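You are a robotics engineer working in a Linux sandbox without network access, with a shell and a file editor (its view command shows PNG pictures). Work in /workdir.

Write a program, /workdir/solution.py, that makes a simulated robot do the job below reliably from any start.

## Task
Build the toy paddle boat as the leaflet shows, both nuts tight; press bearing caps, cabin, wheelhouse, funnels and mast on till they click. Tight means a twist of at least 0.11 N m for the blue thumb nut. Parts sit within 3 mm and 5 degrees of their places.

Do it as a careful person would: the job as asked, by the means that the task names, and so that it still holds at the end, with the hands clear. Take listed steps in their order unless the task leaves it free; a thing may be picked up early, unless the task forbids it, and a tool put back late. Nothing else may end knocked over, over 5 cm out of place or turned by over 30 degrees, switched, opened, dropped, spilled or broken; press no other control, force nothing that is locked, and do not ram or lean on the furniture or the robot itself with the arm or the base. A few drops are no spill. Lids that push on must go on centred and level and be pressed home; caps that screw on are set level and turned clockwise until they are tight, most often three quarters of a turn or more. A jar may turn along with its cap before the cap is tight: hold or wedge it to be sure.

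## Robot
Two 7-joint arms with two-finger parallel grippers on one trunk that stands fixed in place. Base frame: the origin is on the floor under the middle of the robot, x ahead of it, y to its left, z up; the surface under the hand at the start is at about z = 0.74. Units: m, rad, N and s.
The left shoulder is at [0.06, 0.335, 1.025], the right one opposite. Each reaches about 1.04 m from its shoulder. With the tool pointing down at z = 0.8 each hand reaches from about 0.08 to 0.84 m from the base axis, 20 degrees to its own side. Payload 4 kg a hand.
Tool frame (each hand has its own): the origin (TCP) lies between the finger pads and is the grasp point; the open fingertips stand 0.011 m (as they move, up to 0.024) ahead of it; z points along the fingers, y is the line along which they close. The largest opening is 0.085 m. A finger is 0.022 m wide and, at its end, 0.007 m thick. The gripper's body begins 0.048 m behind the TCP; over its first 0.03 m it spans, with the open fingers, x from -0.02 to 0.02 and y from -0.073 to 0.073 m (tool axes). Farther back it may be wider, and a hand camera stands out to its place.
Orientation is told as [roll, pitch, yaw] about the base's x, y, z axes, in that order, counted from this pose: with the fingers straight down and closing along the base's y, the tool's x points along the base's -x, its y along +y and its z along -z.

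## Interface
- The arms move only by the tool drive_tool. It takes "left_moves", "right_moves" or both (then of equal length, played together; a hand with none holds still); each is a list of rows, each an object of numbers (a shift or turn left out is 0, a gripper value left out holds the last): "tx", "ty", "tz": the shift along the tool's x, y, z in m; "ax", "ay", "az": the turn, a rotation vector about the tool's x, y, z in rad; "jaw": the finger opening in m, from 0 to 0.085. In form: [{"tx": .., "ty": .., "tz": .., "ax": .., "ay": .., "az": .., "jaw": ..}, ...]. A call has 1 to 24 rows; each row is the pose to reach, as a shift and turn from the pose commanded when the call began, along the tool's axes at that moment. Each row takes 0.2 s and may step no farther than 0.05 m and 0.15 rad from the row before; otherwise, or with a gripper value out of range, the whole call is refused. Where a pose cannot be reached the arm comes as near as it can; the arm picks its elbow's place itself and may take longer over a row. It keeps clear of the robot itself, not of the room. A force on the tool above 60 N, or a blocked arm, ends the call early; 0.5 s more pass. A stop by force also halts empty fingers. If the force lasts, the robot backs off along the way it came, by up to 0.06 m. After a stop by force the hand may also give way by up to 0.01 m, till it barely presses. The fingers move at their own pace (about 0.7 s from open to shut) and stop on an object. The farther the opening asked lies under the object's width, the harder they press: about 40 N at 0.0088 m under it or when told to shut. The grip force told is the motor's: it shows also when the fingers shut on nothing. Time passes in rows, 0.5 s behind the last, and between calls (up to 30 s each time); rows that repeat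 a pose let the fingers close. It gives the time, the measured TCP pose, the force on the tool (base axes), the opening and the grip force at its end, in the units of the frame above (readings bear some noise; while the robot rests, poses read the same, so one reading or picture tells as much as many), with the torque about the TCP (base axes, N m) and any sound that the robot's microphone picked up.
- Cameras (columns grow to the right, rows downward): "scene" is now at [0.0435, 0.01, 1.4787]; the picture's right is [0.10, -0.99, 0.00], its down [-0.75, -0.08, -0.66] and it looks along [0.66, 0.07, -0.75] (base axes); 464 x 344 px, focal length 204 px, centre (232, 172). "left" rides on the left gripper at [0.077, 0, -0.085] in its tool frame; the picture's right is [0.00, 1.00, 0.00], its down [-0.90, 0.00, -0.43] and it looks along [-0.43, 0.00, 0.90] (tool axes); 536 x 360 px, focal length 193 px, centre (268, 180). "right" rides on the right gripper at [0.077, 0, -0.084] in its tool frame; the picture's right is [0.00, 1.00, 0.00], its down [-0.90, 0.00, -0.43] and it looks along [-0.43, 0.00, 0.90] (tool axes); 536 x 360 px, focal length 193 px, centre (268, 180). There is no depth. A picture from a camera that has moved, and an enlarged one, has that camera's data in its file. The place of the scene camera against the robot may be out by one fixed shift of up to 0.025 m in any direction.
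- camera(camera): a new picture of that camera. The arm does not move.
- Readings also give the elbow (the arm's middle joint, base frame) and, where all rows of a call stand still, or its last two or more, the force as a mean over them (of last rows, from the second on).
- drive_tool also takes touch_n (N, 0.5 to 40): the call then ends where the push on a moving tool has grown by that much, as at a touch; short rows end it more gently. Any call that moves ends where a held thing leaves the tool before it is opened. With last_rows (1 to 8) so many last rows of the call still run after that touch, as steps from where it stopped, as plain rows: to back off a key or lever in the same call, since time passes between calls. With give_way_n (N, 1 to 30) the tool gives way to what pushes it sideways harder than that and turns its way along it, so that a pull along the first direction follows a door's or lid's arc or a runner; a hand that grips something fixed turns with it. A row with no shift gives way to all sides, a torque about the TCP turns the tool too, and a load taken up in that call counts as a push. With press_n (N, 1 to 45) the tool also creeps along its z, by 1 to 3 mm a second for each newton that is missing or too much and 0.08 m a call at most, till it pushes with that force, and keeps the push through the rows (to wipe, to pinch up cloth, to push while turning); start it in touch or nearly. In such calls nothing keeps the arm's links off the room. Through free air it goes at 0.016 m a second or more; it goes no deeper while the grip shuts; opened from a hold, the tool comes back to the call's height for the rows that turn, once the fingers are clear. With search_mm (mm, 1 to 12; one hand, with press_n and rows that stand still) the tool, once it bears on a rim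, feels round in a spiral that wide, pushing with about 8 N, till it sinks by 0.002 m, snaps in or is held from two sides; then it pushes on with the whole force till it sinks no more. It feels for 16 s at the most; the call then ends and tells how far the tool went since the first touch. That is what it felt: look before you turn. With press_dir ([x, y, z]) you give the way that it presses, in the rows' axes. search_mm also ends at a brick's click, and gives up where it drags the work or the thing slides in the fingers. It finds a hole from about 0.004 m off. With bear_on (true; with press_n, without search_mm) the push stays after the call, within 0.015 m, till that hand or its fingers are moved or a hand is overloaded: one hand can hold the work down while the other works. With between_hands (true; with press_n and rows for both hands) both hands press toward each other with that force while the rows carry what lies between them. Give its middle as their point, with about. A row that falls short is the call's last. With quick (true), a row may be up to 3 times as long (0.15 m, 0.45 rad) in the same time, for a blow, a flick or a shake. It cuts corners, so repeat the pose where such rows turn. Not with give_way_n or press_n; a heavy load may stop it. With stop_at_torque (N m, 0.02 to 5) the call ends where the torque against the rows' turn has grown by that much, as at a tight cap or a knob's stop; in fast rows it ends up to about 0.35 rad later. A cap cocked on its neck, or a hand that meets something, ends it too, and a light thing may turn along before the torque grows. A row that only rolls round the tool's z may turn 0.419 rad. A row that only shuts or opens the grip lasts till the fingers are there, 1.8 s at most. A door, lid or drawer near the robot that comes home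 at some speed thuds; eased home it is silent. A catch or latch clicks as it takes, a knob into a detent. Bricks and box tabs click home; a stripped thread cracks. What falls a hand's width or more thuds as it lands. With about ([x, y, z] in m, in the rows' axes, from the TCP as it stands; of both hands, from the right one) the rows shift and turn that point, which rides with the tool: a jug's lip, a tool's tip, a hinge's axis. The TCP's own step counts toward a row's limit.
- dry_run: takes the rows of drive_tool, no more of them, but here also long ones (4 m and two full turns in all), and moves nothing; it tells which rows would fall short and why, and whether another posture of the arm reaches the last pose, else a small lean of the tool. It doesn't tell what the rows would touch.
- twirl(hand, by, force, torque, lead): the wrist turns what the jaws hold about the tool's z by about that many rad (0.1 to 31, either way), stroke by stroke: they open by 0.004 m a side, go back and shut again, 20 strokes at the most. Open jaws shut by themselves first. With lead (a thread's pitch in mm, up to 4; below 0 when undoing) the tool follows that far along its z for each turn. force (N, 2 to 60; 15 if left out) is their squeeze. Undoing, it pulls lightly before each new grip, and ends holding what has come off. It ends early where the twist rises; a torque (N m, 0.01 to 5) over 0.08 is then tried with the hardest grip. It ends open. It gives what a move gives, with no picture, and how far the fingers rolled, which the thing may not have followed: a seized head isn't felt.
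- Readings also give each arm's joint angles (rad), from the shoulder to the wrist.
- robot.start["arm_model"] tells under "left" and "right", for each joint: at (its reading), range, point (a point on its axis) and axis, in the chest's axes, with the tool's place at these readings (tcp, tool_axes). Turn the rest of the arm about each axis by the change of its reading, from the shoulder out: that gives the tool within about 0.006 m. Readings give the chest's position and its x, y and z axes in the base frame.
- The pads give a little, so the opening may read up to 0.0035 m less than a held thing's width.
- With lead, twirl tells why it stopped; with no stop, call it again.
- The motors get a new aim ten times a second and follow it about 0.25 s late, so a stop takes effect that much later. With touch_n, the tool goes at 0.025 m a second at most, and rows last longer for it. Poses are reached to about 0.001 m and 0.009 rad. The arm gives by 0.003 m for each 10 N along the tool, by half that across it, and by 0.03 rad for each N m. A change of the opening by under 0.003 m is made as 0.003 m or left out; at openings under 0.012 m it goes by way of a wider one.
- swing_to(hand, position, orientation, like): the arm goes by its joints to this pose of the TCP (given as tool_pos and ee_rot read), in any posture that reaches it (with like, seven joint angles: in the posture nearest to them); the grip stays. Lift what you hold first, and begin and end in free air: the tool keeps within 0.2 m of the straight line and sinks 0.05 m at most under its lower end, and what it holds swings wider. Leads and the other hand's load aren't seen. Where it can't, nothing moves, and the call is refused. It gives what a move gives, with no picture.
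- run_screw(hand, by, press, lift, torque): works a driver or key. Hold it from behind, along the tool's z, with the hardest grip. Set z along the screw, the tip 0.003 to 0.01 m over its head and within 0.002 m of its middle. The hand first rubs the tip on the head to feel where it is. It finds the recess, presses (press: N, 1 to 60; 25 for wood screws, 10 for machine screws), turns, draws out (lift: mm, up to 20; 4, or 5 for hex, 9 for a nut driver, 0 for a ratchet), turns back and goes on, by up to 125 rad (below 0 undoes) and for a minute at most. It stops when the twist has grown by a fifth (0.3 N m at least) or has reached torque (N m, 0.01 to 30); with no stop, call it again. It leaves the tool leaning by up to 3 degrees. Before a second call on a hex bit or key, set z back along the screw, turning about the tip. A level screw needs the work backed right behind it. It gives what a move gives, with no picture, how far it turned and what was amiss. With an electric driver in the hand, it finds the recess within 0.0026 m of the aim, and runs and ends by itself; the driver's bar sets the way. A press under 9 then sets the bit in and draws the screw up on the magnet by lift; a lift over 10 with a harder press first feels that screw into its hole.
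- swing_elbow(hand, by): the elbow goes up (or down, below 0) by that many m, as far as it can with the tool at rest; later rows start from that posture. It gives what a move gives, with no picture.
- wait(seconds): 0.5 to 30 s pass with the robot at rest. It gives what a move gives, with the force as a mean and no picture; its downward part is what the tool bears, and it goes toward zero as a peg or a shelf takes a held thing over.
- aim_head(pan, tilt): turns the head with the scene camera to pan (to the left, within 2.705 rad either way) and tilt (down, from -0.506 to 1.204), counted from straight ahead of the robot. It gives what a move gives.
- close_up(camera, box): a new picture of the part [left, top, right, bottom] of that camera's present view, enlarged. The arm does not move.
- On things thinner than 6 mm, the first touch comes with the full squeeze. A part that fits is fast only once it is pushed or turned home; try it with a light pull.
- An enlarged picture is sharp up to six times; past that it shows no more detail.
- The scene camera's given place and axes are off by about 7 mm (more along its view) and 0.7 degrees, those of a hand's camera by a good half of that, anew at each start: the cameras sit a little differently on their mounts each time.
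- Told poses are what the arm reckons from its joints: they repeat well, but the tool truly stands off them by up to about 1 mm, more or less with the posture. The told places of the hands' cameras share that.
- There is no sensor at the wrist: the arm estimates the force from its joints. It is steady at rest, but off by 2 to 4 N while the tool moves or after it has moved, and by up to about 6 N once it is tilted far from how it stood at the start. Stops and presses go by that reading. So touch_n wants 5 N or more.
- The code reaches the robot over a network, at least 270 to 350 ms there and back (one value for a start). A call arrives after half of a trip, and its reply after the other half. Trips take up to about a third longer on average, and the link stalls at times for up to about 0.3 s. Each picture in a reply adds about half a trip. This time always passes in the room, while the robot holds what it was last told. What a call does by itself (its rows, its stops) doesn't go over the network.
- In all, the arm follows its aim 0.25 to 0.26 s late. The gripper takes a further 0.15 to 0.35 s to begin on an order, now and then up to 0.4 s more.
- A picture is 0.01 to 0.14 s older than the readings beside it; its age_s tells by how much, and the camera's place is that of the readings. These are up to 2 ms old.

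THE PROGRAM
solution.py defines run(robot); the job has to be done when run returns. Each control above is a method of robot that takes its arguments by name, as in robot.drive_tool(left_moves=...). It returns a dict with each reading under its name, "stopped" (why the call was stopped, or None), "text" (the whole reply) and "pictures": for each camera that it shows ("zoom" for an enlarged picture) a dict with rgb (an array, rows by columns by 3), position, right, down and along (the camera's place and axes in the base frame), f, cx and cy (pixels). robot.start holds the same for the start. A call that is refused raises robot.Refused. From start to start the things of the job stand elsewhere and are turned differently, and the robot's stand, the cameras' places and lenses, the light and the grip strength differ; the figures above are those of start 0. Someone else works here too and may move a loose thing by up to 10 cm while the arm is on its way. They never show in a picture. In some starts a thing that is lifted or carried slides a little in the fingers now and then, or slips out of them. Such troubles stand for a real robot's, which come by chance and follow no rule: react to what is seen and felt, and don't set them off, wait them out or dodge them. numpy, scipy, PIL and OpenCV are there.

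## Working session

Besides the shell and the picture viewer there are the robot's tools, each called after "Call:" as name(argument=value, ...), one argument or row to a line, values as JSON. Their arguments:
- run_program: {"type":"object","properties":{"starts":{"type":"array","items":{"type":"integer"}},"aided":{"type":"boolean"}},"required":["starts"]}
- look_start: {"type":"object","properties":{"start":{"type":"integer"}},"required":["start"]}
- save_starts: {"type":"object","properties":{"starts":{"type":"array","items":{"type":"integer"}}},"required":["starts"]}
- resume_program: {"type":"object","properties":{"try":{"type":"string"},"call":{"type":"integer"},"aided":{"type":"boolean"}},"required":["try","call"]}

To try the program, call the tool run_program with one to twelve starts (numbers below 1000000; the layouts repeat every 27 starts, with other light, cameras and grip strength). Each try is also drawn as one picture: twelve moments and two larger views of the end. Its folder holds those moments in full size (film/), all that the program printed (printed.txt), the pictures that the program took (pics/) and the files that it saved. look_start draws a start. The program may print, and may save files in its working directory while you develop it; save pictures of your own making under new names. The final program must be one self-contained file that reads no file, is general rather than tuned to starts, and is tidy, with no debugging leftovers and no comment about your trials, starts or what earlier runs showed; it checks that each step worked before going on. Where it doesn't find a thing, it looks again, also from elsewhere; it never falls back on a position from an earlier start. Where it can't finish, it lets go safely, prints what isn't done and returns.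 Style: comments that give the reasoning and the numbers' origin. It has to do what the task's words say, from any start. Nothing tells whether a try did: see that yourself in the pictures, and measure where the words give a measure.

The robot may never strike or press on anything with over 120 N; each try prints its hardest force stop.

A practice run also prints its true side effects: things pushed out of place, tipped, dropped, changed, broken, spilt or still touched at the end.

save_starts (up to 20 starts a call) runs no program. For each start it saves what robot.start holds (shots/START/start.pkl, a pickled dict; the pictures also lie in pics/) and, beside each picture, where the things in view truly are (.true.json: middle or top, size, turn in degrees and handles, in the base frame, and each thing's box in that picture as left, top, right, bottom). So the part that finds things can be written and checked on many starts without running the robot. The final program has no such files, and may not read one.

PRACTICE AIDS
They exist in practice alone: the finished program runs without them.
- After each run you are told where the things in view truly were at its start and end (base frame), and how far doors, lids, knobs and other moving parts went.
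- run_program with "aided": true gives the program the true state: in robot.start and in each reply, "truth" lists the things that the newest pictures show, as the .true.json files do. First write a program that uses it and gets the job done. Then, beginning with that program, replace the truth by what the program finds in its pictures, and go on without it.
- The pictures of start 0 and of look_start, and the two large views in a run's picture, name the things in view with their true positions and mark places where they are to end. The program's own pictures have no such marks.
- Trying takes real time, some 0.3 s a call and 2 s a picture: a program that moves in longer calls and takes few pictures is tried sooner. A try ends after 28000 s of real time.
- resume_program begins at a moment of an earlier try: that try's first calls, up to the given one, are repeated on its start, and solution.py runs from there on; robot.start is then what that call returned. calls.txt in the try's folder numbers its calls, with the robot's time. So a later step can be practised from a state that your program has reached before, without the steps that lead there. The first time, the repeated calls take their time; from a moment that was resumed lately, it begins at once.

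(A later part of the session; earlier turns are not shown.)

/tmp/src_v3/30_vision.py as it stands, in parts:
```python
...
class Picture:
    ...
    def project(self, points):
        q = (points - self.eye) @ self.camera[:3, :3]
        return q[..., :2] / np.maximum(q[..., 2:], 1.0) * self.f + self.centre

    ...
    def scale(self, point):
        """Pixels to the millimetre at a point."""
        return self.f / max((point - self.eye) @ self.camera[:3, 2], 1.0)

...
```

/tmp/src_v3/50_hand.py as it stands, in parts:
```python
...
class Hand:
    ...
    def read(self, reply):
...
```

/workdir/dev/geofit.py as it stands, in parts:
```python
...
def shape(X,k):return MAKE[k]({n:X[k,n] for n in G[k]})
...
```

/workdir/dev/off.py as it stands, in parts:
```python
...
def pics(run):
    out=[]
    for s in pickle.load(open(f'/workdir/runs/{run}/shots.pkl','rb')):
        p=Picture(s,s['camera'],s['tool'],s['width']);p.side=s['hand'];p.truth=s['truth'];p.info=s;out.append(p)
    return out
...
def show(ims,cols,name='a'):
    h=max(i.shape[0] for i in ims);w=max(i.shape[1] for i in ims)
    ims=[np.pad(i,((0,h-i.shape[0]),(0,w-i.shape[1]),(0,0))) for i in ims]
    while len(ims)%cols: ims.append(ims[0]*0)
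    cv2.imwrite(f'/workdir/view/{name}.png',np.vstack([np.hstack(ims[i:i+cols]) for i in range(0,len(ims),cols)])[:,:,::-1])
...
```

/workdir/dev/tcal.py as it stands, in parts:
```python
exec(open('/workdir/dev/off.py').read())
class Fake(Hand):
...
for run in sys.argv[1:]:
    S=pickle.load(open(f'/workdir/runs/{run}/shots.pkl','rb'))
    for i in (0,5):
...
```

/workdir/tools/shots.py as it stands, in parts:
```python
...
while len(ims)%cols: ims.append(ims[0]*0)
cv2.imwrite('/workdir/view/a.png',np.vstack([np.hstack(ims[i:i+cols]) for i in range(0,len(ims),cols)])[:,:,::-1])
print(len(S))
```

Call:
run_program(
  starts=[54,55,57,59,60,62],
  aided=true,
)

```text
start 54: the program ran to its end; ended at 197 s after 104 calls; force stops 0; side effects: none; picture: runs/023_start54/film.png
truly, at the start (base frame, m): red boat hull middle [0.728, 0.087, 0.767], turned -74.0 degrees; steel ballast weight middle [0.59, 0.256, 0.75], turned -108.0 degrees; steel ballast weight middle [0.573, 0.33, 0.75], turned -107.0 degrees; orange float block middle [0.675, 0.458, 0.754], turned -58.0 degrees; yellow paddle wheel middle [0.668, 0.304, 0.766], turned -80.0 degrees; cream deck middle [0.87, -0.263, 0.747], turned -92.0 degrees; green sailor middle [0.626, -0.219, 0.758], turned -110.0 degrees; purple sailor middle [0.586, -0.188, 0.758], turned -70.0 degrees; orange life ring middle [0.582, -0.018, 0.745], turned -80.0 degrees; black bearing cap middle [0.649, 0.394, 0.746], turned -65.0 degrees; black bearing cap middle [0.704, 0.387, 0.746], turned -87.0 degrees; blue thumb nut middle [0.723, -0.087, 0.749], turned -63.0 degrees; blue thumb nut middle [0.689, -0.226, 0.749], turned -72.0 degrees; white cabin middle [0.798, 0.317, 0.761], turned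 -76.0 degrees; blue wheelhouse middle [0.789, 0.444, 0.757], turned -106.0 degrees; red funnel middle [0.767, -0.162, 0.759], turned -72.0 degrees
truly, at the end (base frame, m): red boat hull middle [0.723, 0.086, 0.767], turned -72.0 degrees; steel ballast weight middle [0.59, 0.256, 0.75], turned -108.0 degrees; steel ballast weight middle [0.689, 0.096, 0.759], turned -1.0 degrees; orange float block middle [0.739, 0.112, 0.765], turned -70.0 degrees; yellow paddle wheel middle [0.668, 0.304, 0.766], turned -80.0 degrees; cream deck middle [0.87, -0.263, 0.747], turned -92.0 degrees; green sailor middle [0.626, -0.219, 0.758], turned -110.0 degrees; purple sailor middle [0.586, -0.188, 0.758], turned -70.0 degrees; orange life ring middle [0.582, -0.018, 0.745], turned -80.0 degrees; black bearing cap middle [0.732, 0.059, 0.752], turned -65.0 degrees; black bearing cap middle [0.704, 0.387, 0.746], turned -87.0 degrees; blue thumb nut middle [0.723, -0.087, 0.749], turned -63.0 degrees; blue thumb nut middle [0.689, -0.226, 0.749], turned -72.0 degrees; white cabin middle [0.798, 0.317, 0.761], turned -76.0 degrees; blue wheelhouse middle [0.789, 0.444, 0.757], turned -106.0 degrees; red funnel middle [0.767, -0.162, 0.759], turned -72.0 degrees
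^^^^
  File "solution.py", line 1623, in attempt
    for h in b.hands: h.load=None;h.set_jaw(h.width+10);h.move(shifted(h.T,(0,0,80)))
                                                        ~~~~~~^^^^^^^^^^^^^^^^^^^^^^^
  File "solution.py", line 898, in move
    raise Trouble(f"the {self.side} hand can't reach {np.round(T[:3, 3])}")
<run_path>.Trouble: the left hand can't reach [742.  87. 949.]

start 55: the program ran to its end; ended at 468 s after 270 calls; force stops 0; side effects: none; picture: runs/023_start55/film.png
truly, at the start (base frame, m): red boat hull middle [0.71, 0.067, 0.767], turned -114.0 degrees; steel ballast weight middle [0.573, 0.233, 0.75], turned -85.0 degrees; steel ballast weight middle [0.579, 0.319, 0.75], turned -113.0 degrees; orange float block middle [0.631, 0.367, 0.754], turned -100.0 degrees; yellow paddle wheel middle [0.741, 0.287, 0.766], turned -103.0 degrees; cream deck middle [0.799, -0.234, 0.747], turned -101.0 degrees; green sailor middle [0.662, -0.143, 0.758], turned -84.0 degrees; purple sailor middle [0.701, -0.273, 0.758], turned -96.0 degrees; orange life ring middle [0.572, -0.03, 0.745], turned -68.0 degrees; black bearing cap middle [0.698, 0.407, 0.746], turned -86.0 degrees; black bearing cap middle [0.67, 0.272, 0.746], turned -102.0 degrees; blue thumb nut middle [0.704, -0.125, 0.749], turned -76.0 degrees; blue thumb nut middle [0.67, -0.184, 0.749], turned -115.0 degrees; white cabin middle [0.856, 0.288, 0.761], turned -97.0 degrees; blue wheelhouse middle [0.778, 0.395, 0.757], turned -101.0 degrees; red funnel middle [0.645, -0.28, 0.759], turned -86.0 degrees
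truly, at the end (base frame, m): red boat hull middle [0.711, 0.066, 0.767], turned -114.0 degrees; steel ballast weight middle [0.557, 0.155, 0.75], turned -84.0 degrees; steel ballast weight middle [0.631, 0.13, 0.75], turned 173.0 degrees; orange float block middle [0.613, 0.254, 0.758], turned -168.0 degrees; yellow paddle wheel middle [0.697, 0.273, 0.775], turned 7.0 degrees; cream deck middle [0.774, -0.072, 0.747], turned -145.0 degrees; green sailor middle [0.653, -0.146, 0.758], turned -93.0 degrees; purple sailor middle [0.701, -0.273, 0.758], turned -96.0 degrees; orange life ring middle [0.572, -0.03, 0.745], turned -68.0 degrees; black bearing cap middle [0.657, -0.012, 0.75], turned 75.0 degrees; black bearing cap middle [0.629, 0.287, 0.746], turned -34.0 degrees; blue thumb nut middle [0.614, -0.138, 0.751], turned 152.0 degrees; blue thumb nut middle [0.67, -0.184, 0.749], turned -115.0 degrees; white cabin middle [0.6, 0.149, 0.765], turned -111.0 degrees; blue wheelhouse middle [0.778, 0.395, 0.757], turned -101.0 degrees; red funnel middle [0.645, -0.28, 0.759], turned -86.0 degrees

start 57: the program ran to its end; ended at 442 s after 251 calls; force stops 0; side effects: none; picture: runs/023_start57/film.png
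truly, at the start (base frame, m): red boat hull middle [0.699, 0.085, 0.767], turned -79.0 degrees; steel ballast weight middle [0.558, 0.145, 0.75], turned -74.0 degrees; steel ballast weight middle [0.596, 0.228, 0.75], turned -88.0 degrees; orange float block middle [0.576, 0.415, 0.754], turned -109.0 degrees; yellow paddle wheel middle [0.717, 0.287, 0.766], turned -86.0 degrees; cream deck middle [0.821, -0.189, 0.747], turned -96.0 degrees; green sailor middle [0.719, -0.24, 0.758], turned -126.0 degrees; purple sailor middle [0.636, -0.183, 0.758], turned -89.0 degrees; orange life ring middle [0.591, -0.101, 0.745], turned -124.0 degrees; black bearing cap middle [0.688, 0.422, 0.746], turned -90.0 degrees; blue thumb nut middle [0.714, -0.148, 0.749], turned -92.0 degrees; blue thumb nut middle [0.673, -0.145, 0.749], turned -93.0 degrees; white cabin middle [0.812, 0.315, 0.761], turned -108.0 degrees; blue wheelhouse middle [0.751, 0.448, 0.757], turned -97.0 degrees; red funnel middle [0.655, -0.223, 0.759], turned -88.0 degrees; red funnel middle [0.764, -0.343, 0.759], turned -53.0 degrees
truly, at the end (base frame, m): red boat hull middle [0.698, 0.085, 0.767], turned -79.0 degrees; steel ballast weight middle [0.682, 0.049, 0.754], turned -98.0 degrees; steel ballast weight middle [0.606, 0.251, 0.752], turned 173.0 degrees; orange float block middle [0.586, 0.328, 0.758], turned -121.0 degrees; yellow paddle wheel middle [0.686, 0.096, 0.775], turned 149.0 degrees; cream deck middle [0.826, 0.055, 0.747], turned -107.0 degrees; green sailor middle [0.719, -0.24, 0.758], turned -126.0 degrees; purple sailor middle [0.636, -0.183, 0.758], turned -89.0 degrees; orange life ring middle [0.591, -0.101, 0.745], turned -124.0 degrees; black bearing cap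 middle [0.688, 0.422, 0.746], turned -90.0 degrees; black bearing cap middle [0.726, 0.357, 0.746], turned -68.0 degrees; blue thumb nut middle [0.714, -0.148, 0.749], turned -92.0 degrees; blue thumb nut middle [0.641, -0.059, 0.751], turned 170.0 degrees; white cabin middle [0.756, 0.236, 0.761], turned -109.0 degrees; blue wheelhouse middle [0.751, 0.448, 0.757], turned -97.0 degrees; red funnel middle [0.655, -0.223, 0.759], turned -88.0 degrees

start 59: the program ran to its end; ended at 433 s after 277 calls; force stops 0; side effects: boat wheel on the floor; boat nut0 on the floor; picture: runs/023_start59/film.png
truly, at the start (base frame, m): red boat hull middle [0.699, 0.088, 0.767], turned -63.0 degrees; steel ballast weight middle [0.563, 0.276, 0.75], turned -118.0 degrees; steel ballast weight middle [0.602, 0.348, 0.75], turned -90.0 degrees; orange float block middle [0.584, 0.451, 0.754], turned -96.0 degrees; yellow paddle wheel middle [0.681, 0.282, 0.766], turned -99.0 degrees; cream deck middle [0.786, -0.208, 0.747], turned -97.0 degrees; green sailor middle [0.553, -0.13, 0.758], turned -74.0 degrees; purple sailor middle [0.679, -0.15, 0.758], turned -92.0 degrees; orange life ring middle [0.633, -0.142, 0.745], turned -99.0 degrees; black bearing cap middle [0.666, 0.409, 0.746], turned -88.0 degrees; black bearing cap middle [0.746, 0.408, 0.746], turned -75.0 degrees; blue thumb nut middle [0.657, -0.089, 0.749], turned -84.0 degrees; blue thumb nut middle [0.678, -0.193, 0.749], turned -98.0 degrees; white cabin middle [0.802, 0.318, 0.761], turned -48.0 degrees; blue wheelhouse middle [0.896, 0.377, 0.757], turned -72.0 degrees; red funnel middle [0.673, -0.249, 0.759], turned -113.0 degrees
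truly, at the end (base frame, m):

start 60: the program ran to its end; ended at 456 s after 279 calls; force stops 0; side effects: none; picture: runs/023_start60/film.png
truly, at the start (base frame, m): red boat hull middle [0.691, 0.062, 0.767], turned -93.0 degrees; steel ballast weight middle [0.598, 0.279, 0.75], turned -86.0 degrees; steel ballast weight middle [0.559, 0.213, 0.75], turned -123.0 degrees; orange float block middle [0.641, 0.453, 0.754], turned -45.0 degrees; yellow paddle wheel middle [0.724, 0.255, 0.766], turned -78.0 degrees; cream deck middle [0.823, -0.193, 0.747], turned -98.0 degrees; green sailor middle [0.555, -0.193, 0.758], turned -88.0 degrees; purple sailor middle [0.605, -0.182, 0.758], turned -76.0 degrees; orange life ring middle [0.66, -0.139, 0.745], turned -91.0 degrees; black bearing cap middle [0.578, 0.38, 0.746], turned -120.0 degrees; black bearing cap middle [0.644, 0.378, 0.746], turned -98.0 degrees; blue thumb nut middle [0.799, -0.039, 0.749], turned -90.0 degrees; blue thumb nut middle [0.715, -0.189, 0.749], turned -106.0 degrees; white cabin middle [0.85, 0.257, 0.761], turned -49.0 degrees; blue wheelhouse middle [0.911, 0.348, 0.757], turned -125.0 degrees; red funnel middle [0.659, -0.271, 0.759], turned -83.0 degrees
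truly, at the end (base frame, m):

start 62: the program ran to its end; ended at 454 s after 277 calls; force stops 0; side effects: none; picture: runs/023_start62/film.png
truly, at the start (base frame, m): red boat hull middle [0.718, 0.062, 0.767], turned -94.0 degrees; steel ballast weight middle [0.726, 0.34, 0.75], turned -97.0 degrees; steel ballast weight middle [0.637, 0.341, 0.75], turned -114.0 degrees; orange float block middle [0.576, 0.405, 0.754], turned -97.0 degrees; yellow paddle wheel middle [0.671, 0.264, 0.766], turned -74.0 degrees; cream deck middle [0.832, -0.288, 0.747], turned -121.0 degrees; green sailor middle [0.698, -0.174, 0.758], turned -111.0 degrees; purple sailor middle [0.628, -0.237, 0.758], turned -89.0 degrees; orange life ring middle [0.616, -0.069, 0.745], turned -118.0 degrees; black bearing cap middle [0.775, 0.379, 0.746], turned -114.0 degrees; black bearing cap middle [0.704, 0.393, 0.746], turned -77.0 degrees; blue thumb nut middle [0.663, -0.126, 0.749], turned -78.0 degrees; blue thumb nut middle [0.655, -0.19, 0.749], turned -85.0 degrees; white cabin middle [0.818, 0.304, 0.761], turned -44.0 degrees; blue wheelhouse middle [0.884, 0.394, 0.757], turned -77.0 degrees; red funnel middle [0.647, -0.302, 0.759], turned -83.0 degrees
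truly, at the end (base frame, m): red boat hull middle [0.717, 0.062, 0.767], turned -94.0 degrees; steel ballast weight middle [0.686, 0.092, 0.754], turned 59.0 degrees; steel ballast weight middle [0.77, 0.37, 0.75], turned 11.0 degrees; orange float block middle [0.686, 0.05, 0.769], turned -94.0 degrees; yellow paddle wheel middle [0.728, 0.08, 0.779], turned -91.0 degrees; cream deck middle [0.785, -0.083, 0.747], turned -134.0 degrees; green sailor middle [0.698, -0.174, 0.758], turned -111.0 degrees; purple sailor middle [0.628, -0.237, 0.758], turned -89.0 degrees; orange life ring middle [0.616, -0.069, 0.745], turned -118.0 degrees; black bearing cap middle [0.693, 0.207, 0.746], turned 87.0 degrees; black bearing cap middle [0.735, 0.169, 0.746], turned -61.0 degrees; blue thumb nut middle [0.557, -0.031, 0.749], turned -66.0 degrees; blue thumb nut middle [0.655, -0.19, 0.749], turned -85.0 degrees; white cabin middle [0.669, 0.243, 0.767], turned -34.0 degrees; blue wheelhouse middle [0.884, 0.394, 0.757], turned -77.0 degrees; red funnel middle [0.634, -0.126, 0.759], turned 84.0 degrees
```

```bash
cd /workdir; for s in 54 55 57 59 60 62; do echo == $s; grep -E "^\* (dropped|TROUBLE|view)" runs/023_start$s/log.txt | cut -c1-330; done
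```

```text
== 54
* dropped cap 1 [718.92 105.17 738.36] [736.  60. 752.] {'name': 'black bearing cap', 'centre': [0.736, 0.06, 0.752], 'size': [0.03, 0.012, 0.012], 'yaw': -74.0, 'tilt': 128, 'foot_top_z': [0.744, 0.761]}
* dropped weight 1 [697.97 102.72 738.36] [689.  96. 759.] {'name': 'steel ballast weight', 'centre': [0.689, 0.096, 0.759], 'size': [0.024, 0.024, 0.02], 'yaw': -1.0, 'tilt': 63, 'foot_top_z': [0.742, 0.776]}
* TROUBLE the left hand can't reach [747.  84. 871.]
== 55
* dropped cap 1 [649.85   0.1  738.08] [657. -12. 750.] {'name': 'black bearing cap', 'centre': [0.657, -0.012, 0.75], 'size': [0.03, 0.012, 0.012], 'yaw': 75.0, 'tilt': 0, 'foot_top_z': [0.744, 0.756]}
* TROUBLE the fingers did not close on the weight
* dropped float False [610. 220. 740.] [639. 251. 758.] {'name': 'orange float block', 'centre': [0.639, 0.251, 0.758], 'size': [0.042, 0.036, 0.028], 'yaw': -150.0, 'tilt': 90, 'foot_top_z': [0.74, 0.776]}
* TROUBLE the fingers met something on their way down to the cap
* dropped weight 0 [610. 210. 740.] [629. 132. 750.] {'name': 'steel ballast weight', 'centre': [0.629, 0.132, 0.75], 'size': [0.024, 0.024, 0.02], 'yaw': 170.0, 'tilt': 180, 'foot_top_z': [0.74, 0.76]}
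* dropped wheel False [750. 260. 740.] [697. 273. 775.] {'name': 'yellow paddle wheel', 'centre': [0.697, 0.273, 0.775], 'size': [0.054, 0.08, 0.054], 'yaw': 7.0, 'tilt': 99, 'foot_top_z': [0.723, 0.826]}
* dropped nut 0 [ 610. -170.  740.] [ 614. -138.  751.] {'name': 'blue thumb nut', 'centre': [0.614, -0.138, 0.751], 'size': [0.021, 0.021, 0.018], 'yaw': 152.0, 'tilt': 90, 'foot_top_z': [0.738, 0.765]}
* dropped cabin 0 [640. 140. 740.] [600. 149. 765.] {'name': 'white cabin', 'centre': [0.6, 0.149, 0.765], 'size': [0.068, 0.052, 0.043], 'yaw': -111.0, 'tilt': 158, 'foot_top_z': [0.732, 0.798]}
* dropped funnel 0 [760. -70. 740.] [760. -70. 740.] None
* dropped mast 0 [ 610. -180.  740.] [ 610. -180.  740.] None
* dropped deck 1 [691.64   3.25 738.61] [774. -72. 747.] {'name': 'cream deck', 'centre': [0.774, -0.072, 0.747], 'size': [0.209, 0.096, 0.015], 'yaw': -145.0, 'tilt': 0, 'foot_top_z': [0.74, 0.755]}
== 57
* TROUBLE no hand can bring the cap to its place
* dropped weight 1 [706.6   37.27 739.9 ] [682.  49. 754.] {'name': 'steel ballast weight', 'centre': [0.682, 0.049, 0.754], 'size': [0.024, 0.024, 0.02], 'yaw': -98.0, 'tilt': 180, 'foot_top_z': [0.744, 0.764]}
* dropped float False [610. 290. 740.] [586. 328. 758.] {'name': 'orange float block', 'centre': [0.586, 0.328, 0.758], 'size': [0.042, 0.036, 0.028], 'yaw': -121.0, 'tilt': 90, 'foot_top_z': [0.74, 0.776]}
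* TROUBLE no hand can bring the cap to its place
* dropped weight 0 [620. 350. 740.] [606. 251. 752.] {'name': 'steel ballast weight', 'centre': [0.606, 0.251, 0.752], 'size': [0.024, 0.024, 0.02], 'yaw': 173.0, 'tilt': 90, 'foot_top_z': [0.739, 0.765]}
* dropped wheel True [679.63 108.22 739.9 ] [687.  96. 775.] {'name': 'yellow paddle wheel', 'centre': [0.687, 0.096, 0.775], 'size': [0.054, 0.08, 0.054], 'yaw': 145.0, 'tilt': 116, 'foot_top_z': [0.734, 0.815]}
* dropped nut 0 [640. -50. 740.] [641. -59. 751.] {'name': 'blue thumb nut', 'centre': [0.641, -0.059, 0.751], 'size': [0.021, 0.021, 0.018], 'yaw': 170.0, 'tilt': 90, 'foot_top_z': [0.737, 0.765]}
* dropped cabin 0 [730. 280. 740.] [756. 236. 761.] {'name': 'white cabin', 'centre': [0.756, 0.236, 0.761], 'size': [0.068, 0.052, 0.043], 'yaw': -109.0, 'tilt': 0, 'foot_top_z': [0.74, 0.783]}
* dropped funnel 0 [660. -70. 740.] [660. -70. 740.] None
* dropped mast 0 [610. -40. 740.] [610. -40. 740.] None
* dropped deck 1 [693.57 108.05 739.9 ] [826.  55. 747.] {'name': 'cream deck', 'centre': [0.826, 0.055, 0.747], 'size': [0.209, 0.096, 0.015], 'yaw': -107.0, 'tilt': 0, 'foot_top_z': [0.74, 0.755]}
* view the right hand can't reach [747. 167. 916.]
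== 59
* dropped cap 1 [663.35 122.21 738.63] [682. 193. 828.] {'name': 'black bearing cap', 'centre': [0.682, 0.193, 0.828], 'size': [0.03, 0.012, 0.012], 'yaw': -75.0, 'tilt': 0, 'foot_top_z': [0.822, 0.834]}
* dropped weight 1 [726.57  92.02 738.63] [563. 276. 750.] {'name': 'steel ballast weight', 'centre': [0.563, 0.276, 0.75], 'size': [0.024, 0.024, 0.02], 'yaw': -118.0, 'tilt': 0, 'foot_top_z': [0.74, 0.76]}
* dropped float True [727.81  79.2  738.63] [584. 451. 754.] {'name': 'orange float block', 'centre': [0.584, 0.451, 0.754], 'size': [0.042, 0.036, 0.028], 'yaw': -96.0, 'tilt': 0, 'foot_top_z': [0.74, 0.768]}
* dropped cap 0 [770. 180. 740.] [666. 409. 746.] {'name': 'black bearing cap', 'centre': [0.666, 0.409, 0.746], 'size': [0.03, 0.012, 0.012], 'yaw': -88.0, 'tilt': 0, 'foot_top_z': [0.74, 0.752]}
* dropped weight 0 [610. 350. 740.] [602. 348. 750.] {'name': 'steel ballast weight', 'centre': [0.602, 0.348, 0.75], 'size': [0.024, 0.024, 0.02], 'yaw': -90.0, 'tilt': 0, 'foot_top_z': [0.74, 0.76]}
* dropped wheel False [640. -30. 740.] [681. 282. 766.] {'name': 'yellow paddle wheel', 'centre': [0.681, 0.282, 0.766], 'size': [0.054, 0.08, 0.054], 'yaw': -99.0, 'tilt': 11, 'foot_top_z': [0.735, 0.798]}
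* dropped nut 0 [630.  10. 740.] [657. -89. 749.] {'name': 'blue thumb nut', 'centre': [0.657, -0.089, 0.749], 'size': [0.021, 0.021, 0.018], 'yaw': -84.0, 'tilt': 0, 'foot_top_z': [0.74, 0.758]}
* dropped cabin 0 [720. 290. 740.] [802. 318. 761.] {'name': 'white cabin', 'centre': [0.802, 0.318, 0.761], 'size': [0.068, 0.052, 0.043], 'yaw': -48.0, 'tilt': 0, 'foot_top_z': [0.74, 0.783]}
* dropped funnel 0 [ 650. -250.  740.] [ 673. -249.  759.] {'name': 'red funnel', 'centre': [0.673, -0.249, 0.759], 'size': [0.02, 0.02, 0.038], 'yaw': -113.0, 'tilt': 0, 'foot_top_z': [0.74, 0.778]}
* dropped mast 0 [ 620. -210.  740.] [ 620. -210.  740.] None
* dropped deck 1 [658.97 136.58 738.63] [ 786. -208.  747.] {'name': 'cream deck', 'centre': [0.786, -0.208, 0.747], 'size': [0.209, 0.096, 0.015], 'yaw': -97.0, 'tilt': 0, 'foot_top_z': [0.74, 0.755]}
== 60
* dropped cap 1 [693.67   9.99 739.01] [685.  47. 757.] {'name': 'black bearing cap', 'centre': [0.685, 0.047, 0.757], 'size': [0.03, 0.012, 0.012], 'yaw': -130.0, 'tilt': 0, 'foot_top_z': [0.751, 0.763]}
* dropped weight 1 [698.6   -9.28 739.01] [694. -42. 756.] {'name': 'steel ballast weight', 'centre': [0.694, -0.042, 0.756], 'size': [0.024, 0.024, 0.02], 'yaw': -3.0, 'tilt': 90, 'foot_top_z': [0.739, 0.773]}
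* dropped float False [710. 350. 740.] [667. 354. 758.] {'name': 'orange float block', 'centre': [0.667, 0.354, 0.758], 'size': [0.042, 0.036, 0.028], 'yaw': -80.0, 'tilt': 90, 'foot_top_z': [0.74, 0.776]}
* dropped cap 0 [610. 220. 740.] [610. 248. 746.] {'name': 'black bearing cap', 'centre': [0.61, 0.248, 0.746], 'size': [0.03, 0.012, 0.012], 'yaw': -91.0, 'tilt': 0, 'foot_top_z': [0.74, 0.752]}
* dropped weight 0 [700. 340. 740.] [680. 332. 750.] {'name': 'steel ballast weight', 'centre': [0.68, 0.332, 0.75], 'size': [0.024, 0.024, 0.02], 'yaw': 6.0, 'tilt': 180, 'foot_top_z': [0.74, 0.76]}
* dropped wheel True [687.5   40.08 739.01] [685.  90. 777.] {'name': 'yellow paddle wheel', 'centre': [0.685, 0.09, 0.777], 'size': [0.054, 0.08, 0.054], 'yaw': -97.0, 'tilt': 68, 'foot_top_z': [0.739, 0.814]}
* dropped nut 0 [ 730. -110.  740.] [759. -78. 751.] {'name': 'blue thumb nut', 'centre': [0.759, -0.078, 0.751], 'size': [0.021, 0.021, 0.018], 'yaw': -1.0, 'tilt': 90, 'foot_top_z': [0.74, 0.762]}
* dropped cabin 0 [770. 290. 740.] [718. 355. 762.] {'name': 'white cabin', 'centre': [0.718, 0.355, 0.762], 'size': [0.068, 0.052, 0.043], 'yaw': 158.0, 'tilt': 180, 'foot_top_z': [0.74, 0.784]}
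* dropped funnel 0 [ 730. -110.  740.] [ 730. -110.  740.] None
* dropped mast 0 [ 720. -110.  740.] [ 720. -110.  740.] None
* dropped deck 1 [670.28 -21.14 739.01] [ 823. -193.  747.] {'name': 'cream deck', 'centre': [0.823, -0.193, 0.747], 'size': [0.209, 0.096, 0.015], 'yaw': -98.0, 'tilt': 0, 'foot_top_z': [0.74, 0.755]}
== 62
* dropped cap 1 [692.32 112.91 739.96] [735. 169. 746.] {'name': 'black bearing cap', 'centre': [0.735, 0.169, 0.746], 'size': [0.03, 0.012, 0.012], 'yaw': -61.0, 'tilt': 90, 'foot_top_z': [0.74, 0.752]}
* dropped weight 1 [695.32 107.8  739.96] [686.  92. 754.] {'name': 'steel ballast weight', 'centre': [0.686, 0.092, 0.754], 'size': [0.024, 0.024, 0.02], 'yaw': 59.0, 'tilt': 180, 'foot_top_z': [0.744, 0.764]}
* dropped float True [695.72  13.56 739.96] [716.  64. 769.] {'name': 'orange float block', 'centre': [0.716, 0.064, 0.769], 'size': [0.042, 0.036, 0.028], 'yaw': -81.0, 'tilt': 90, 'foot_top_z': [0.751, 0.787]}
* dropped cap 0 [630. 190. 740.] [691. 215. 746.] {'name': 'black bearing cap', 'centre': [0.691, 0.215, 0.746], 'size': [0.03, 0.012, 0.012], 'yaw': 99.0, 'tilt': 90, 'foot_top_z': [0.74, 0.752]}
* dropped weight 0 [730. 330. 740.] [770. 370. 750.] {'name': 'steel ballast weight', 'centre': [0.77, 0.37, 0.75], 'size': [0.024, 0.024, 0.02], 'yaw': 11.0, 'tilt': 180, 'foot_top_z': [0.74, 0.76]}
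* dropped wheel True [737.07   5.07 739.96] [734.  62. 786.] {'name': 'yellow paddle wheel', 'centre': [0.734, 0.062, 0.786], 'size': [0.054, 0.08, 0.054], 'yaw': -100.0, 'tilt': 53, 'foot_top_z': [0.736, 0.836]}
* dropped nut 0 [610.  20. 740.] [557. -31. 749.] {'name': 'blue thumb nut', 'centre': [0.557, -0.031, 0.749], 'size': [0.021, 0.021, 0.018], 'yaw': -66.0, 'tilt': 180, 'foot_top_z': [0.74, 0.758]}
* dropped cabin 0 [660. 240. 740.] [669. 243. 767.] {'name': 'white cabin', 'centre': [0.669, 0.243, 0.767], 'size': [0.068, 0.052, 0.043], 'yaw': -34.0, 'tilt': 11, 'foot_top_z': [0.74, 0.795]}
* dropped funnel 0 [ 630. -130.  740.] [ 635. -131.  761.] {'name': 'red funnel', 'centre': [0.635, -0.131, 0.761], 'size': [0.02, 0.02, 0.038], 'yaw': 84.0, 'tilt': 168, 'foot_top_z': [0.741, 0.782]}
* dropped mast 0 [ 670. -100.  740.] [ 670. -100.  740.] None
* dropped deck 1 [711.22  33.89 739.96] [785. -83. 747.] {'name': 'cream deck', 'centre': [0.785, -0.083, 0.747], 'size': [0.209, 0.096, 0.015], 'yaw': -134.0, 'tilt': 0, 'foot_top_z': [0.74, 0.755]}
```

```bash
cd /workdir && grep -n -B8 -A8 "can't reach" runs/023_start54/log.txt | cut -c1-300 | head -50; echo; grep -E "^\* (survey|TROUBLE)" runs/023_start57/log.txt | cut -c1-700
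```

```text
100-  #88 l drive n=11 d=[-139.6, 353.8, -0.1, 0.0] -> [742.4  93.3 870.3] F [-0.6, 0.1, -1.1] Tz -0.11 w 42.0 58.0  ['left hand out of reach, approached as far as the arm can: row 10 (row 10: joint 4 at its end (1 is at the shoulder); short by 0.011 m and 0.0 rad)']
101-  #89 l drive n=2 d=[-1.6, 10.6, -0.4, -0.0] -> [742.3  91.5 869.9] F [-0.7, -0.1, -0.4] Tz -0.12 w 42.0 57.0  ['left hand out of reach, approached as far as the arm can: row 1 (row 1: joint 4 at its end (1 is at the shoulder); short by 0.009 m and 0.017 rad)']
102-  #90 l drive n=2 d=[-0.5, 9.1, -0.8, -0.0] -> [742.2  89.7 870. ] F [-0.8, -0.5, -0.6] Tz -0.09 w 42.0 56.9  ['left hand out of reach, approached as far as the arm can: row 1 (row 1: joint 4 at its end (1 is at the shoulder); short by 0.008 m and 0.017 rad)']
103-  #91 l drive n=2 d=[0.5, 7.6, -0.7, -0.0] -> [742.2  88.6 870.1] F [-0.9, -0.3, -0.4] Tz -0.11 w 42.0 57.4  ['left hand out of reach, approached as far as the arm can: row 1 (row 1: joint 4 at its end (1 is at the shoulder); short by 0.007 m and 0.017 rad)']
104-  #92 l drive n=2 d=[1.1, 6.7, -0.6, -0.1] -> [742.2  87.9 869.8] F [-0.7, -0.2, -0.6] Tz -0.07 w 42.0 57.3  ['left hand out of reach, approached as far as the arm can: row 1 (row 1: joint 4 at its end (1 is at the shoulder); short by 0.006 m and 0.017 rad)']
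105-  #93 l drive n=2 d=[1.5, 6.1, -0.8, -0.1] -> [741.9  86.7 870.1] F [-0.8, -0.2, -0.4] Tz -0.07 w 42.0 57.8  ['left hand out of reach, approached as far as the arm can: row 1 (row 1: joint 4 at its end (1 is at the shoulder); short by 0.006 m and 0.017 rad)']
106-  #94 l drive n=2 d=[2.4, 5.3, -0.5, -0.1] -> [741.6  86.6 870.5] F [-1.3, -0.2, -0.6] Tz -0.06 w 42.0 57.6  ['left hand out of reach, approached as far as the arm can: row 1 (row 1: joint 4 at its end (1 is at the shoulder); short by 0.006 m and 0.017 rad)']
107-  #95 l drive n=2 d=[2.7, 5.3, -0.1, -0.1] -> [741.8  86.7 869.2] F [-1.7, -0.4, -0.1] Tz -0.01 w 42.0 57.5  ['left hand out of reach, approached as far as the arm can: row 1 (row 1: joint 4 at its end (1 is at the shoulder); short by 0.006 m and 0.017 rad)']
108:* TROUBLE the left hand can't reach [747.  84. 871.]
109-  #96 l drive n=3 d=[0.0, 0.0, 0.0, 0.0] jaw=0.052 -> [741.8  86.7 869.3] F [-1.8, -0.5, 0.0] Tz 0.0 w 52.4 0.0  
110-  #97 l drive n=4 d=[0.7, 1.1, -80.1, 0.0] -> [740.1  86.8 887. ] F [-1.2, -0.6, 0.8] Tz -0.01 w 52.4 0.0  ['left hand out of reach, approached as far as the arm can: row 1 (row 1: joint 4 at its end (1 is at the shoulder); short by 0.009 m and 0.0 rad)']
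111-  #98 l drive n=3 d=[2.4, 2.2, -62.2, -2.1] -> [739.1  87.5 897. ] F [-0.5, -1.3, -0.4] Tz -0.02 w 52.4 0.0  ['left hand out of reach, approached as far as the arm can: row 1 (row 1: joint 4 at its end (1 is at the shoulder); short by 0.021 m and 0.0 rad)']
112-  #99 l drive n=3 d=[2.7, 3.3, -52.2, -2.1] -> [738.2  87.7 905.9] F [-0.5, -1.0, -0.3] Tz -0.09 w 52.4 0.1  ['left hand out of reach, approached as far as the arm can: row 1 (row 1: joint 4 at its end (1 is at the shoulder); short by 0.018 m and 0.017 rad)']
113-  #100 l drive n=3 d=[3.4, 3.8, -43.3, -2.2] -> [736.7  88.5 915.9] F [-0.4, -1.3, -0.7] Tz -0.02 w 52.4 0.0  ['left hand out of reach, approached as far as the arm can: row 1 (row 1: joint 4 at its end (1 is at the shoulder); short by 0.012 m and 0.017 rad)']
114-  #101 l drive n=2 d=[4.1, 5.1, -33.2, -2.2] -> [736.2  88.6 919.2] F [-0.6, -1.1, -1.2] Tz 0.0 w 52.4 0.1  ['left hand out of reach, approached as far as the arm can: row 1 (row 1: joint 4 at its end (1 is at the shoulder); short by 0.03 m and 0.017 rad)']
115-  #102 l drive n=2 d=[4.4, 5.5, -29.9, -2.3] -> [735.9  88.9 922.8] F [-0.5, -1.2, -0.9] Tz -0.05 w 52.4 0.0  ['left hand out of reach, approached as far as the arm can: row 1 (row 1: joint 4 at its end (1 is at the shoulder); short by 0.027 m and 0.017 rad)']
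116-  #103 l drive n=2 d=[4.4, 5.9, -26.2, -2.3] -> [735.7  88.9 925.5] F [-0.4, -0.9, -1.3] Tz 0.19 w 52.4 0.1  ['left hand out of reach, approached as far as the arm can: row 1 (row 1: joint 4 at its end (1 is at the shoulder); short by 0.024 m and 0.017 rad)']
--
118-Traceback (most recent call last):
119-  File "solution.py", line 1620, in attempt
120-    try: drop(b,*a,rng)
121-         ~~~~^^^^^^^^^^
122-  File "solution.py", line 1598, in drop
123-    hand.move(shifted(up,(target-hand.at)*(1,1,0)-way*75))
124-    ~~~~~~~~~^^^^^^^^^^^^^^^^^^^^^^^^^^^^^^^^^^^^^^^^^^^^^
125-  File "solution.py", line 898, in move
126:    raise Trouble(f"the {self.side} hand can't reach {np.round(T[:3, 3])}")
127:<run_path>.Trouble: the left hand can't reach [747.  84. 871.]
128-
129-During handling of the above exception, another exception occurred:
130-
131-Traceback (most recent call last):
132-  File "solution.py", line 1668, in run
133-    try: _run(spy)
134-         ~~~~^^^^^
135-  File "solution.py", line 1625, in run
136-    for kind,on in (('cap',1),('weight',1),('float',rng.random()<.5),('cap',0),('weight',0),('wheel',rng.random()<.5),('nut',0),('cabin',0),('funnel',0),('mast',0),('deck',1)): attempt(kind,on)
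137-                                                                                                                                                                                 ~~~~~~~^^^^^^^^^
138-  File "solution.py", line 1623, in attempt
139-    for h in b.hands: h.load=None;h.set_jaw(h.width+10);h.move(shifted(h.T,(0,0,80)))
140-                                                        ~~~~~~^^^^^^^^^^^^^^^^^^^^^^^
141-  File "solution.py", line 898, in move
142:    raise Trouble(f"the {self.side} hand can't reach {np.round(T[:3, 3])}")
143:<run_path>.Trouble: the left hand can't reach [742.  87. 949.]
144-

* survey [] deck:0.60(823,-188) hull:0.52(705,59) wheel:0.55(717,287) float:0.55(576,415) cap:0.69(725,356) cap:0.68(687,421) weight:0.30(596,228) cabin:0.51(812,316) wheelh:0.53(751,448) weight:0.51(558,146) ring:0.63(592,-101) funnel:0.56(657,-222) nut:0.51(716,-147) nut:0.52(674,-145) mast:0.60(569,-305) purple:0.56(637,-182) green :0.56(721,-240) funnel:0.61(766,-343)
* TROUBLE no hand can bring the cap to its place
* TROUBLE no hand can bring the cap to its place
```

```bash
cd /workdir && cat > tools/closes.py <<'E'
import sys,pickle,numpy as np,cv2
# usage: closes.py role which cols scale runs...
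role,which,cols,sc=sys.argv[1],sys.argv[2],int(sys.argv[3]),float(sys.argv[4])
ims=[]
for run in sys.argv[5:]:
    S=pickle.load(open(f'/workdir/runs/{run}/shots.pkl','rb'));n={}
    for i,s in enumerate(S):
        if s.get('role',[0])[0]!=role: continue
        key=(s['role'][1],tuple(np.round(s.get('at',[0]))));n[key]=n.get(key,0)+1
        if which!='all' and not (which.isdigit() and n[key]==int(which) or which==s['role'][1]): continue
        im=cv2.resize(s['rgb'][:,60:476] if role=='close' else s['rgb'],None,fx=sc,fy=sc,interpolation=cv2.INTER_AREA)
        cv2.putText(im,f"{run[-2:]}/{i} {s['role'][1]}",(4,14),0,0.45,(255,255,0),1);ims.append(im)
h=max(i.shape[0] for i in ims);w=max(i.shape[1] for i in ims)
ims=[np.pad(i,((0,h-i.shape[0]),(0,w-i.shape[1]),(0,0))) for i in ims]
while len(ims)%cols: ims.append(ims[0]*0)
cv2.imwrite('/workdir/view/a.png',np.vstack([np.hstack(ims[i:i+cols]) for i in range(0,len(ims),cols)])[:,:,::-1])
E
python3 tools/closes.py close 2 7 0.62 023_start55 023_start57 023_start60 023_start62
```

```text
(no output)
```

View /workdir/view/a.png

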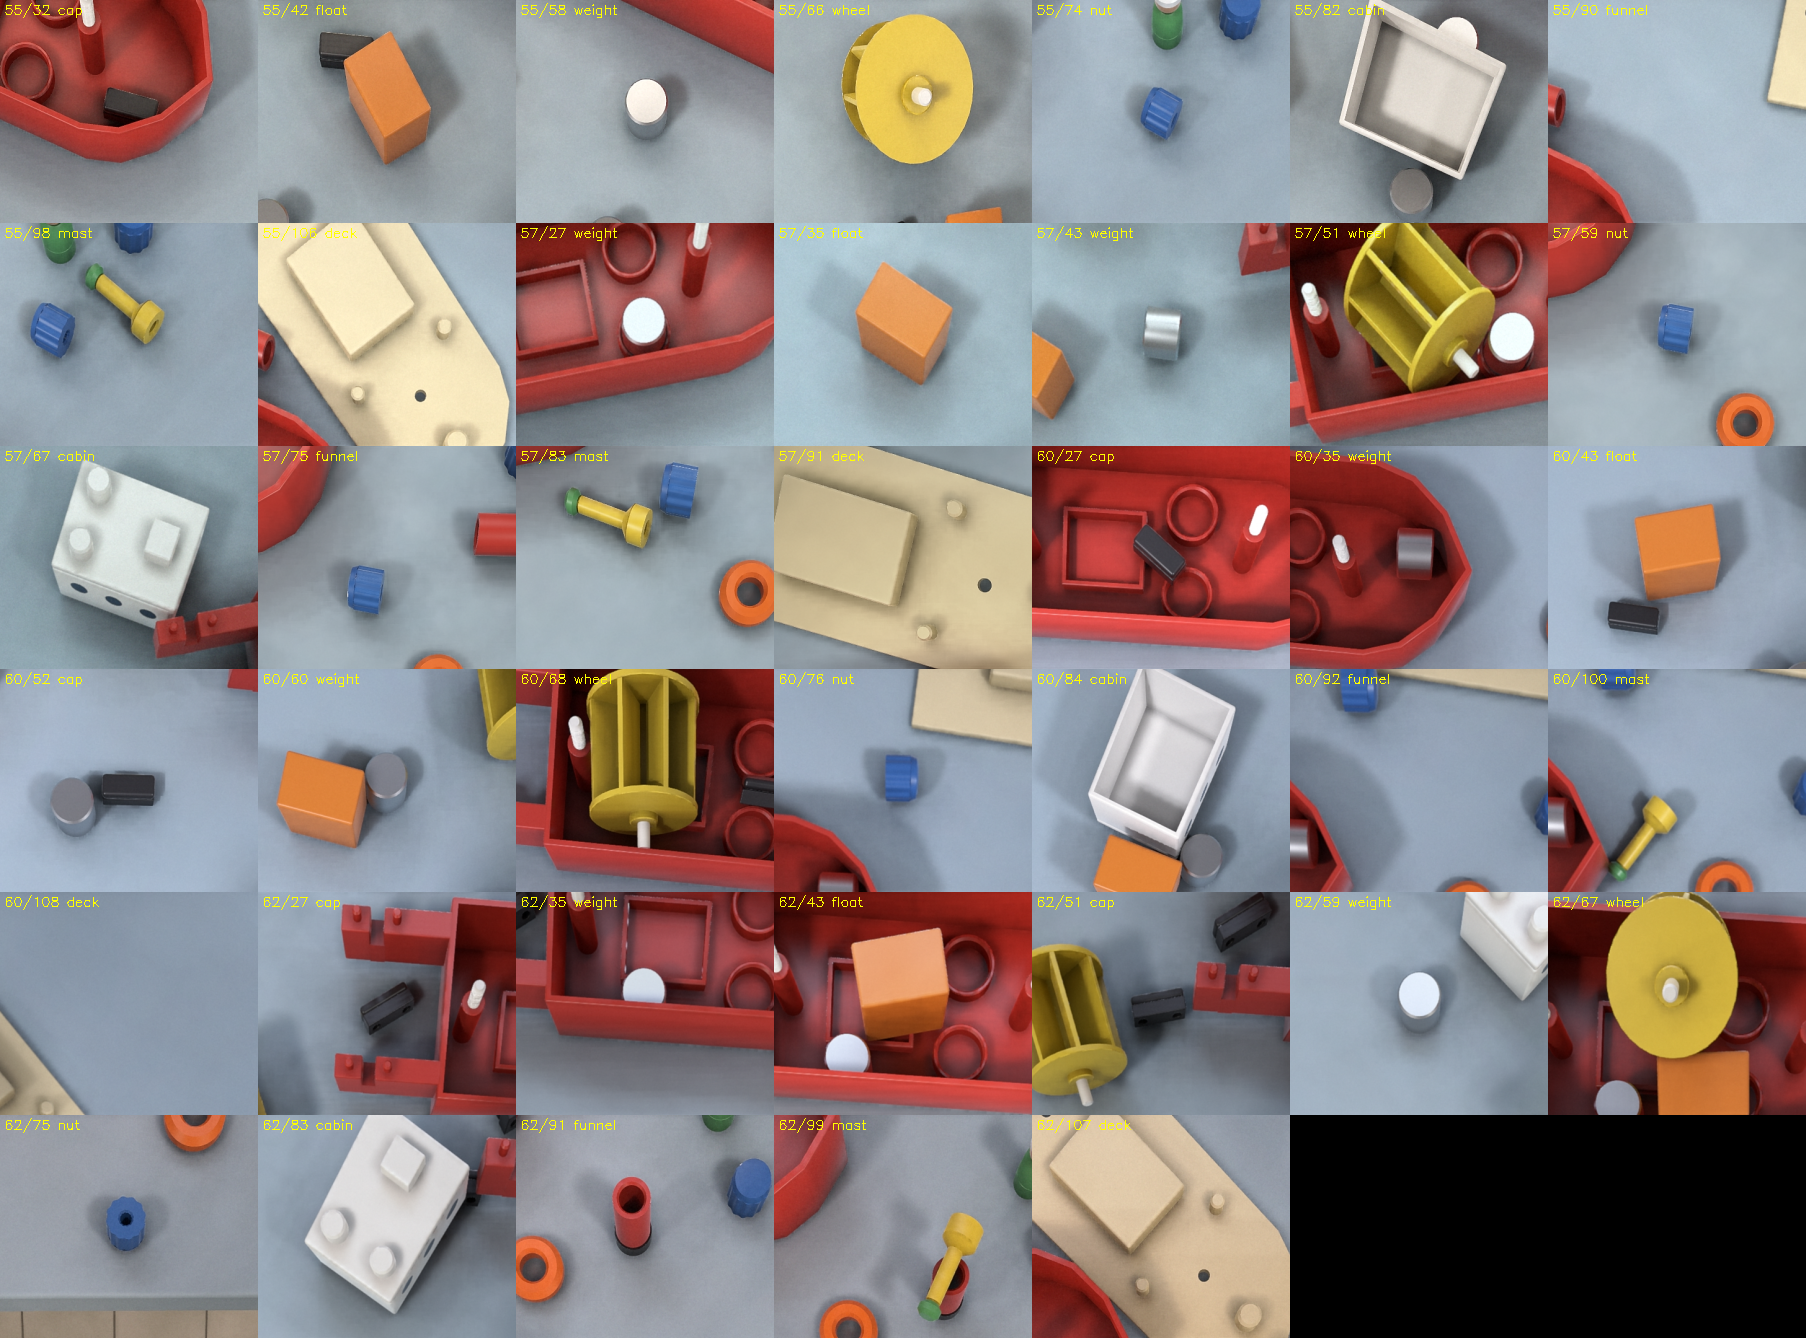

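```bash
cd /workdir && python3 - <<'E'
exec(open('dev/off.py').read())
ims=[]
for run,idx in (('023_start62',(26,27,28,50,51,52,74,75,76)),('023_start54',(26,27,28)),('023_start60',(26,27,28,50,51,52,75,76,77))):
    P=pics(run)
    for i in idx:
        p=P[i]
        if p.info.get('role',[0])[0]!='close': print(run,i,p.info.get('role'));continue
        u,v=p.project(p.info['at']).astype(int);r=int(22*p.scale(p.info['at']))
        im=p.rgb[max(v-r,0):v+r,max(u-r,0):u+r]
        im=255*(im/255)**(0.55 if p.info['role'][1]=='cap' else 0.8)
        im=cv2.resize(im.astype('u1'),(300,300),interpolation=cv2.INTER_CUBIC);cv2.putText(im,f'{run[-2:]}/{i}',(4,14),0,.5,(255,255,0));ims.append(im)
show(ims,6)
E
```

```text
023_start60 50 ('mid', 'cap')
```

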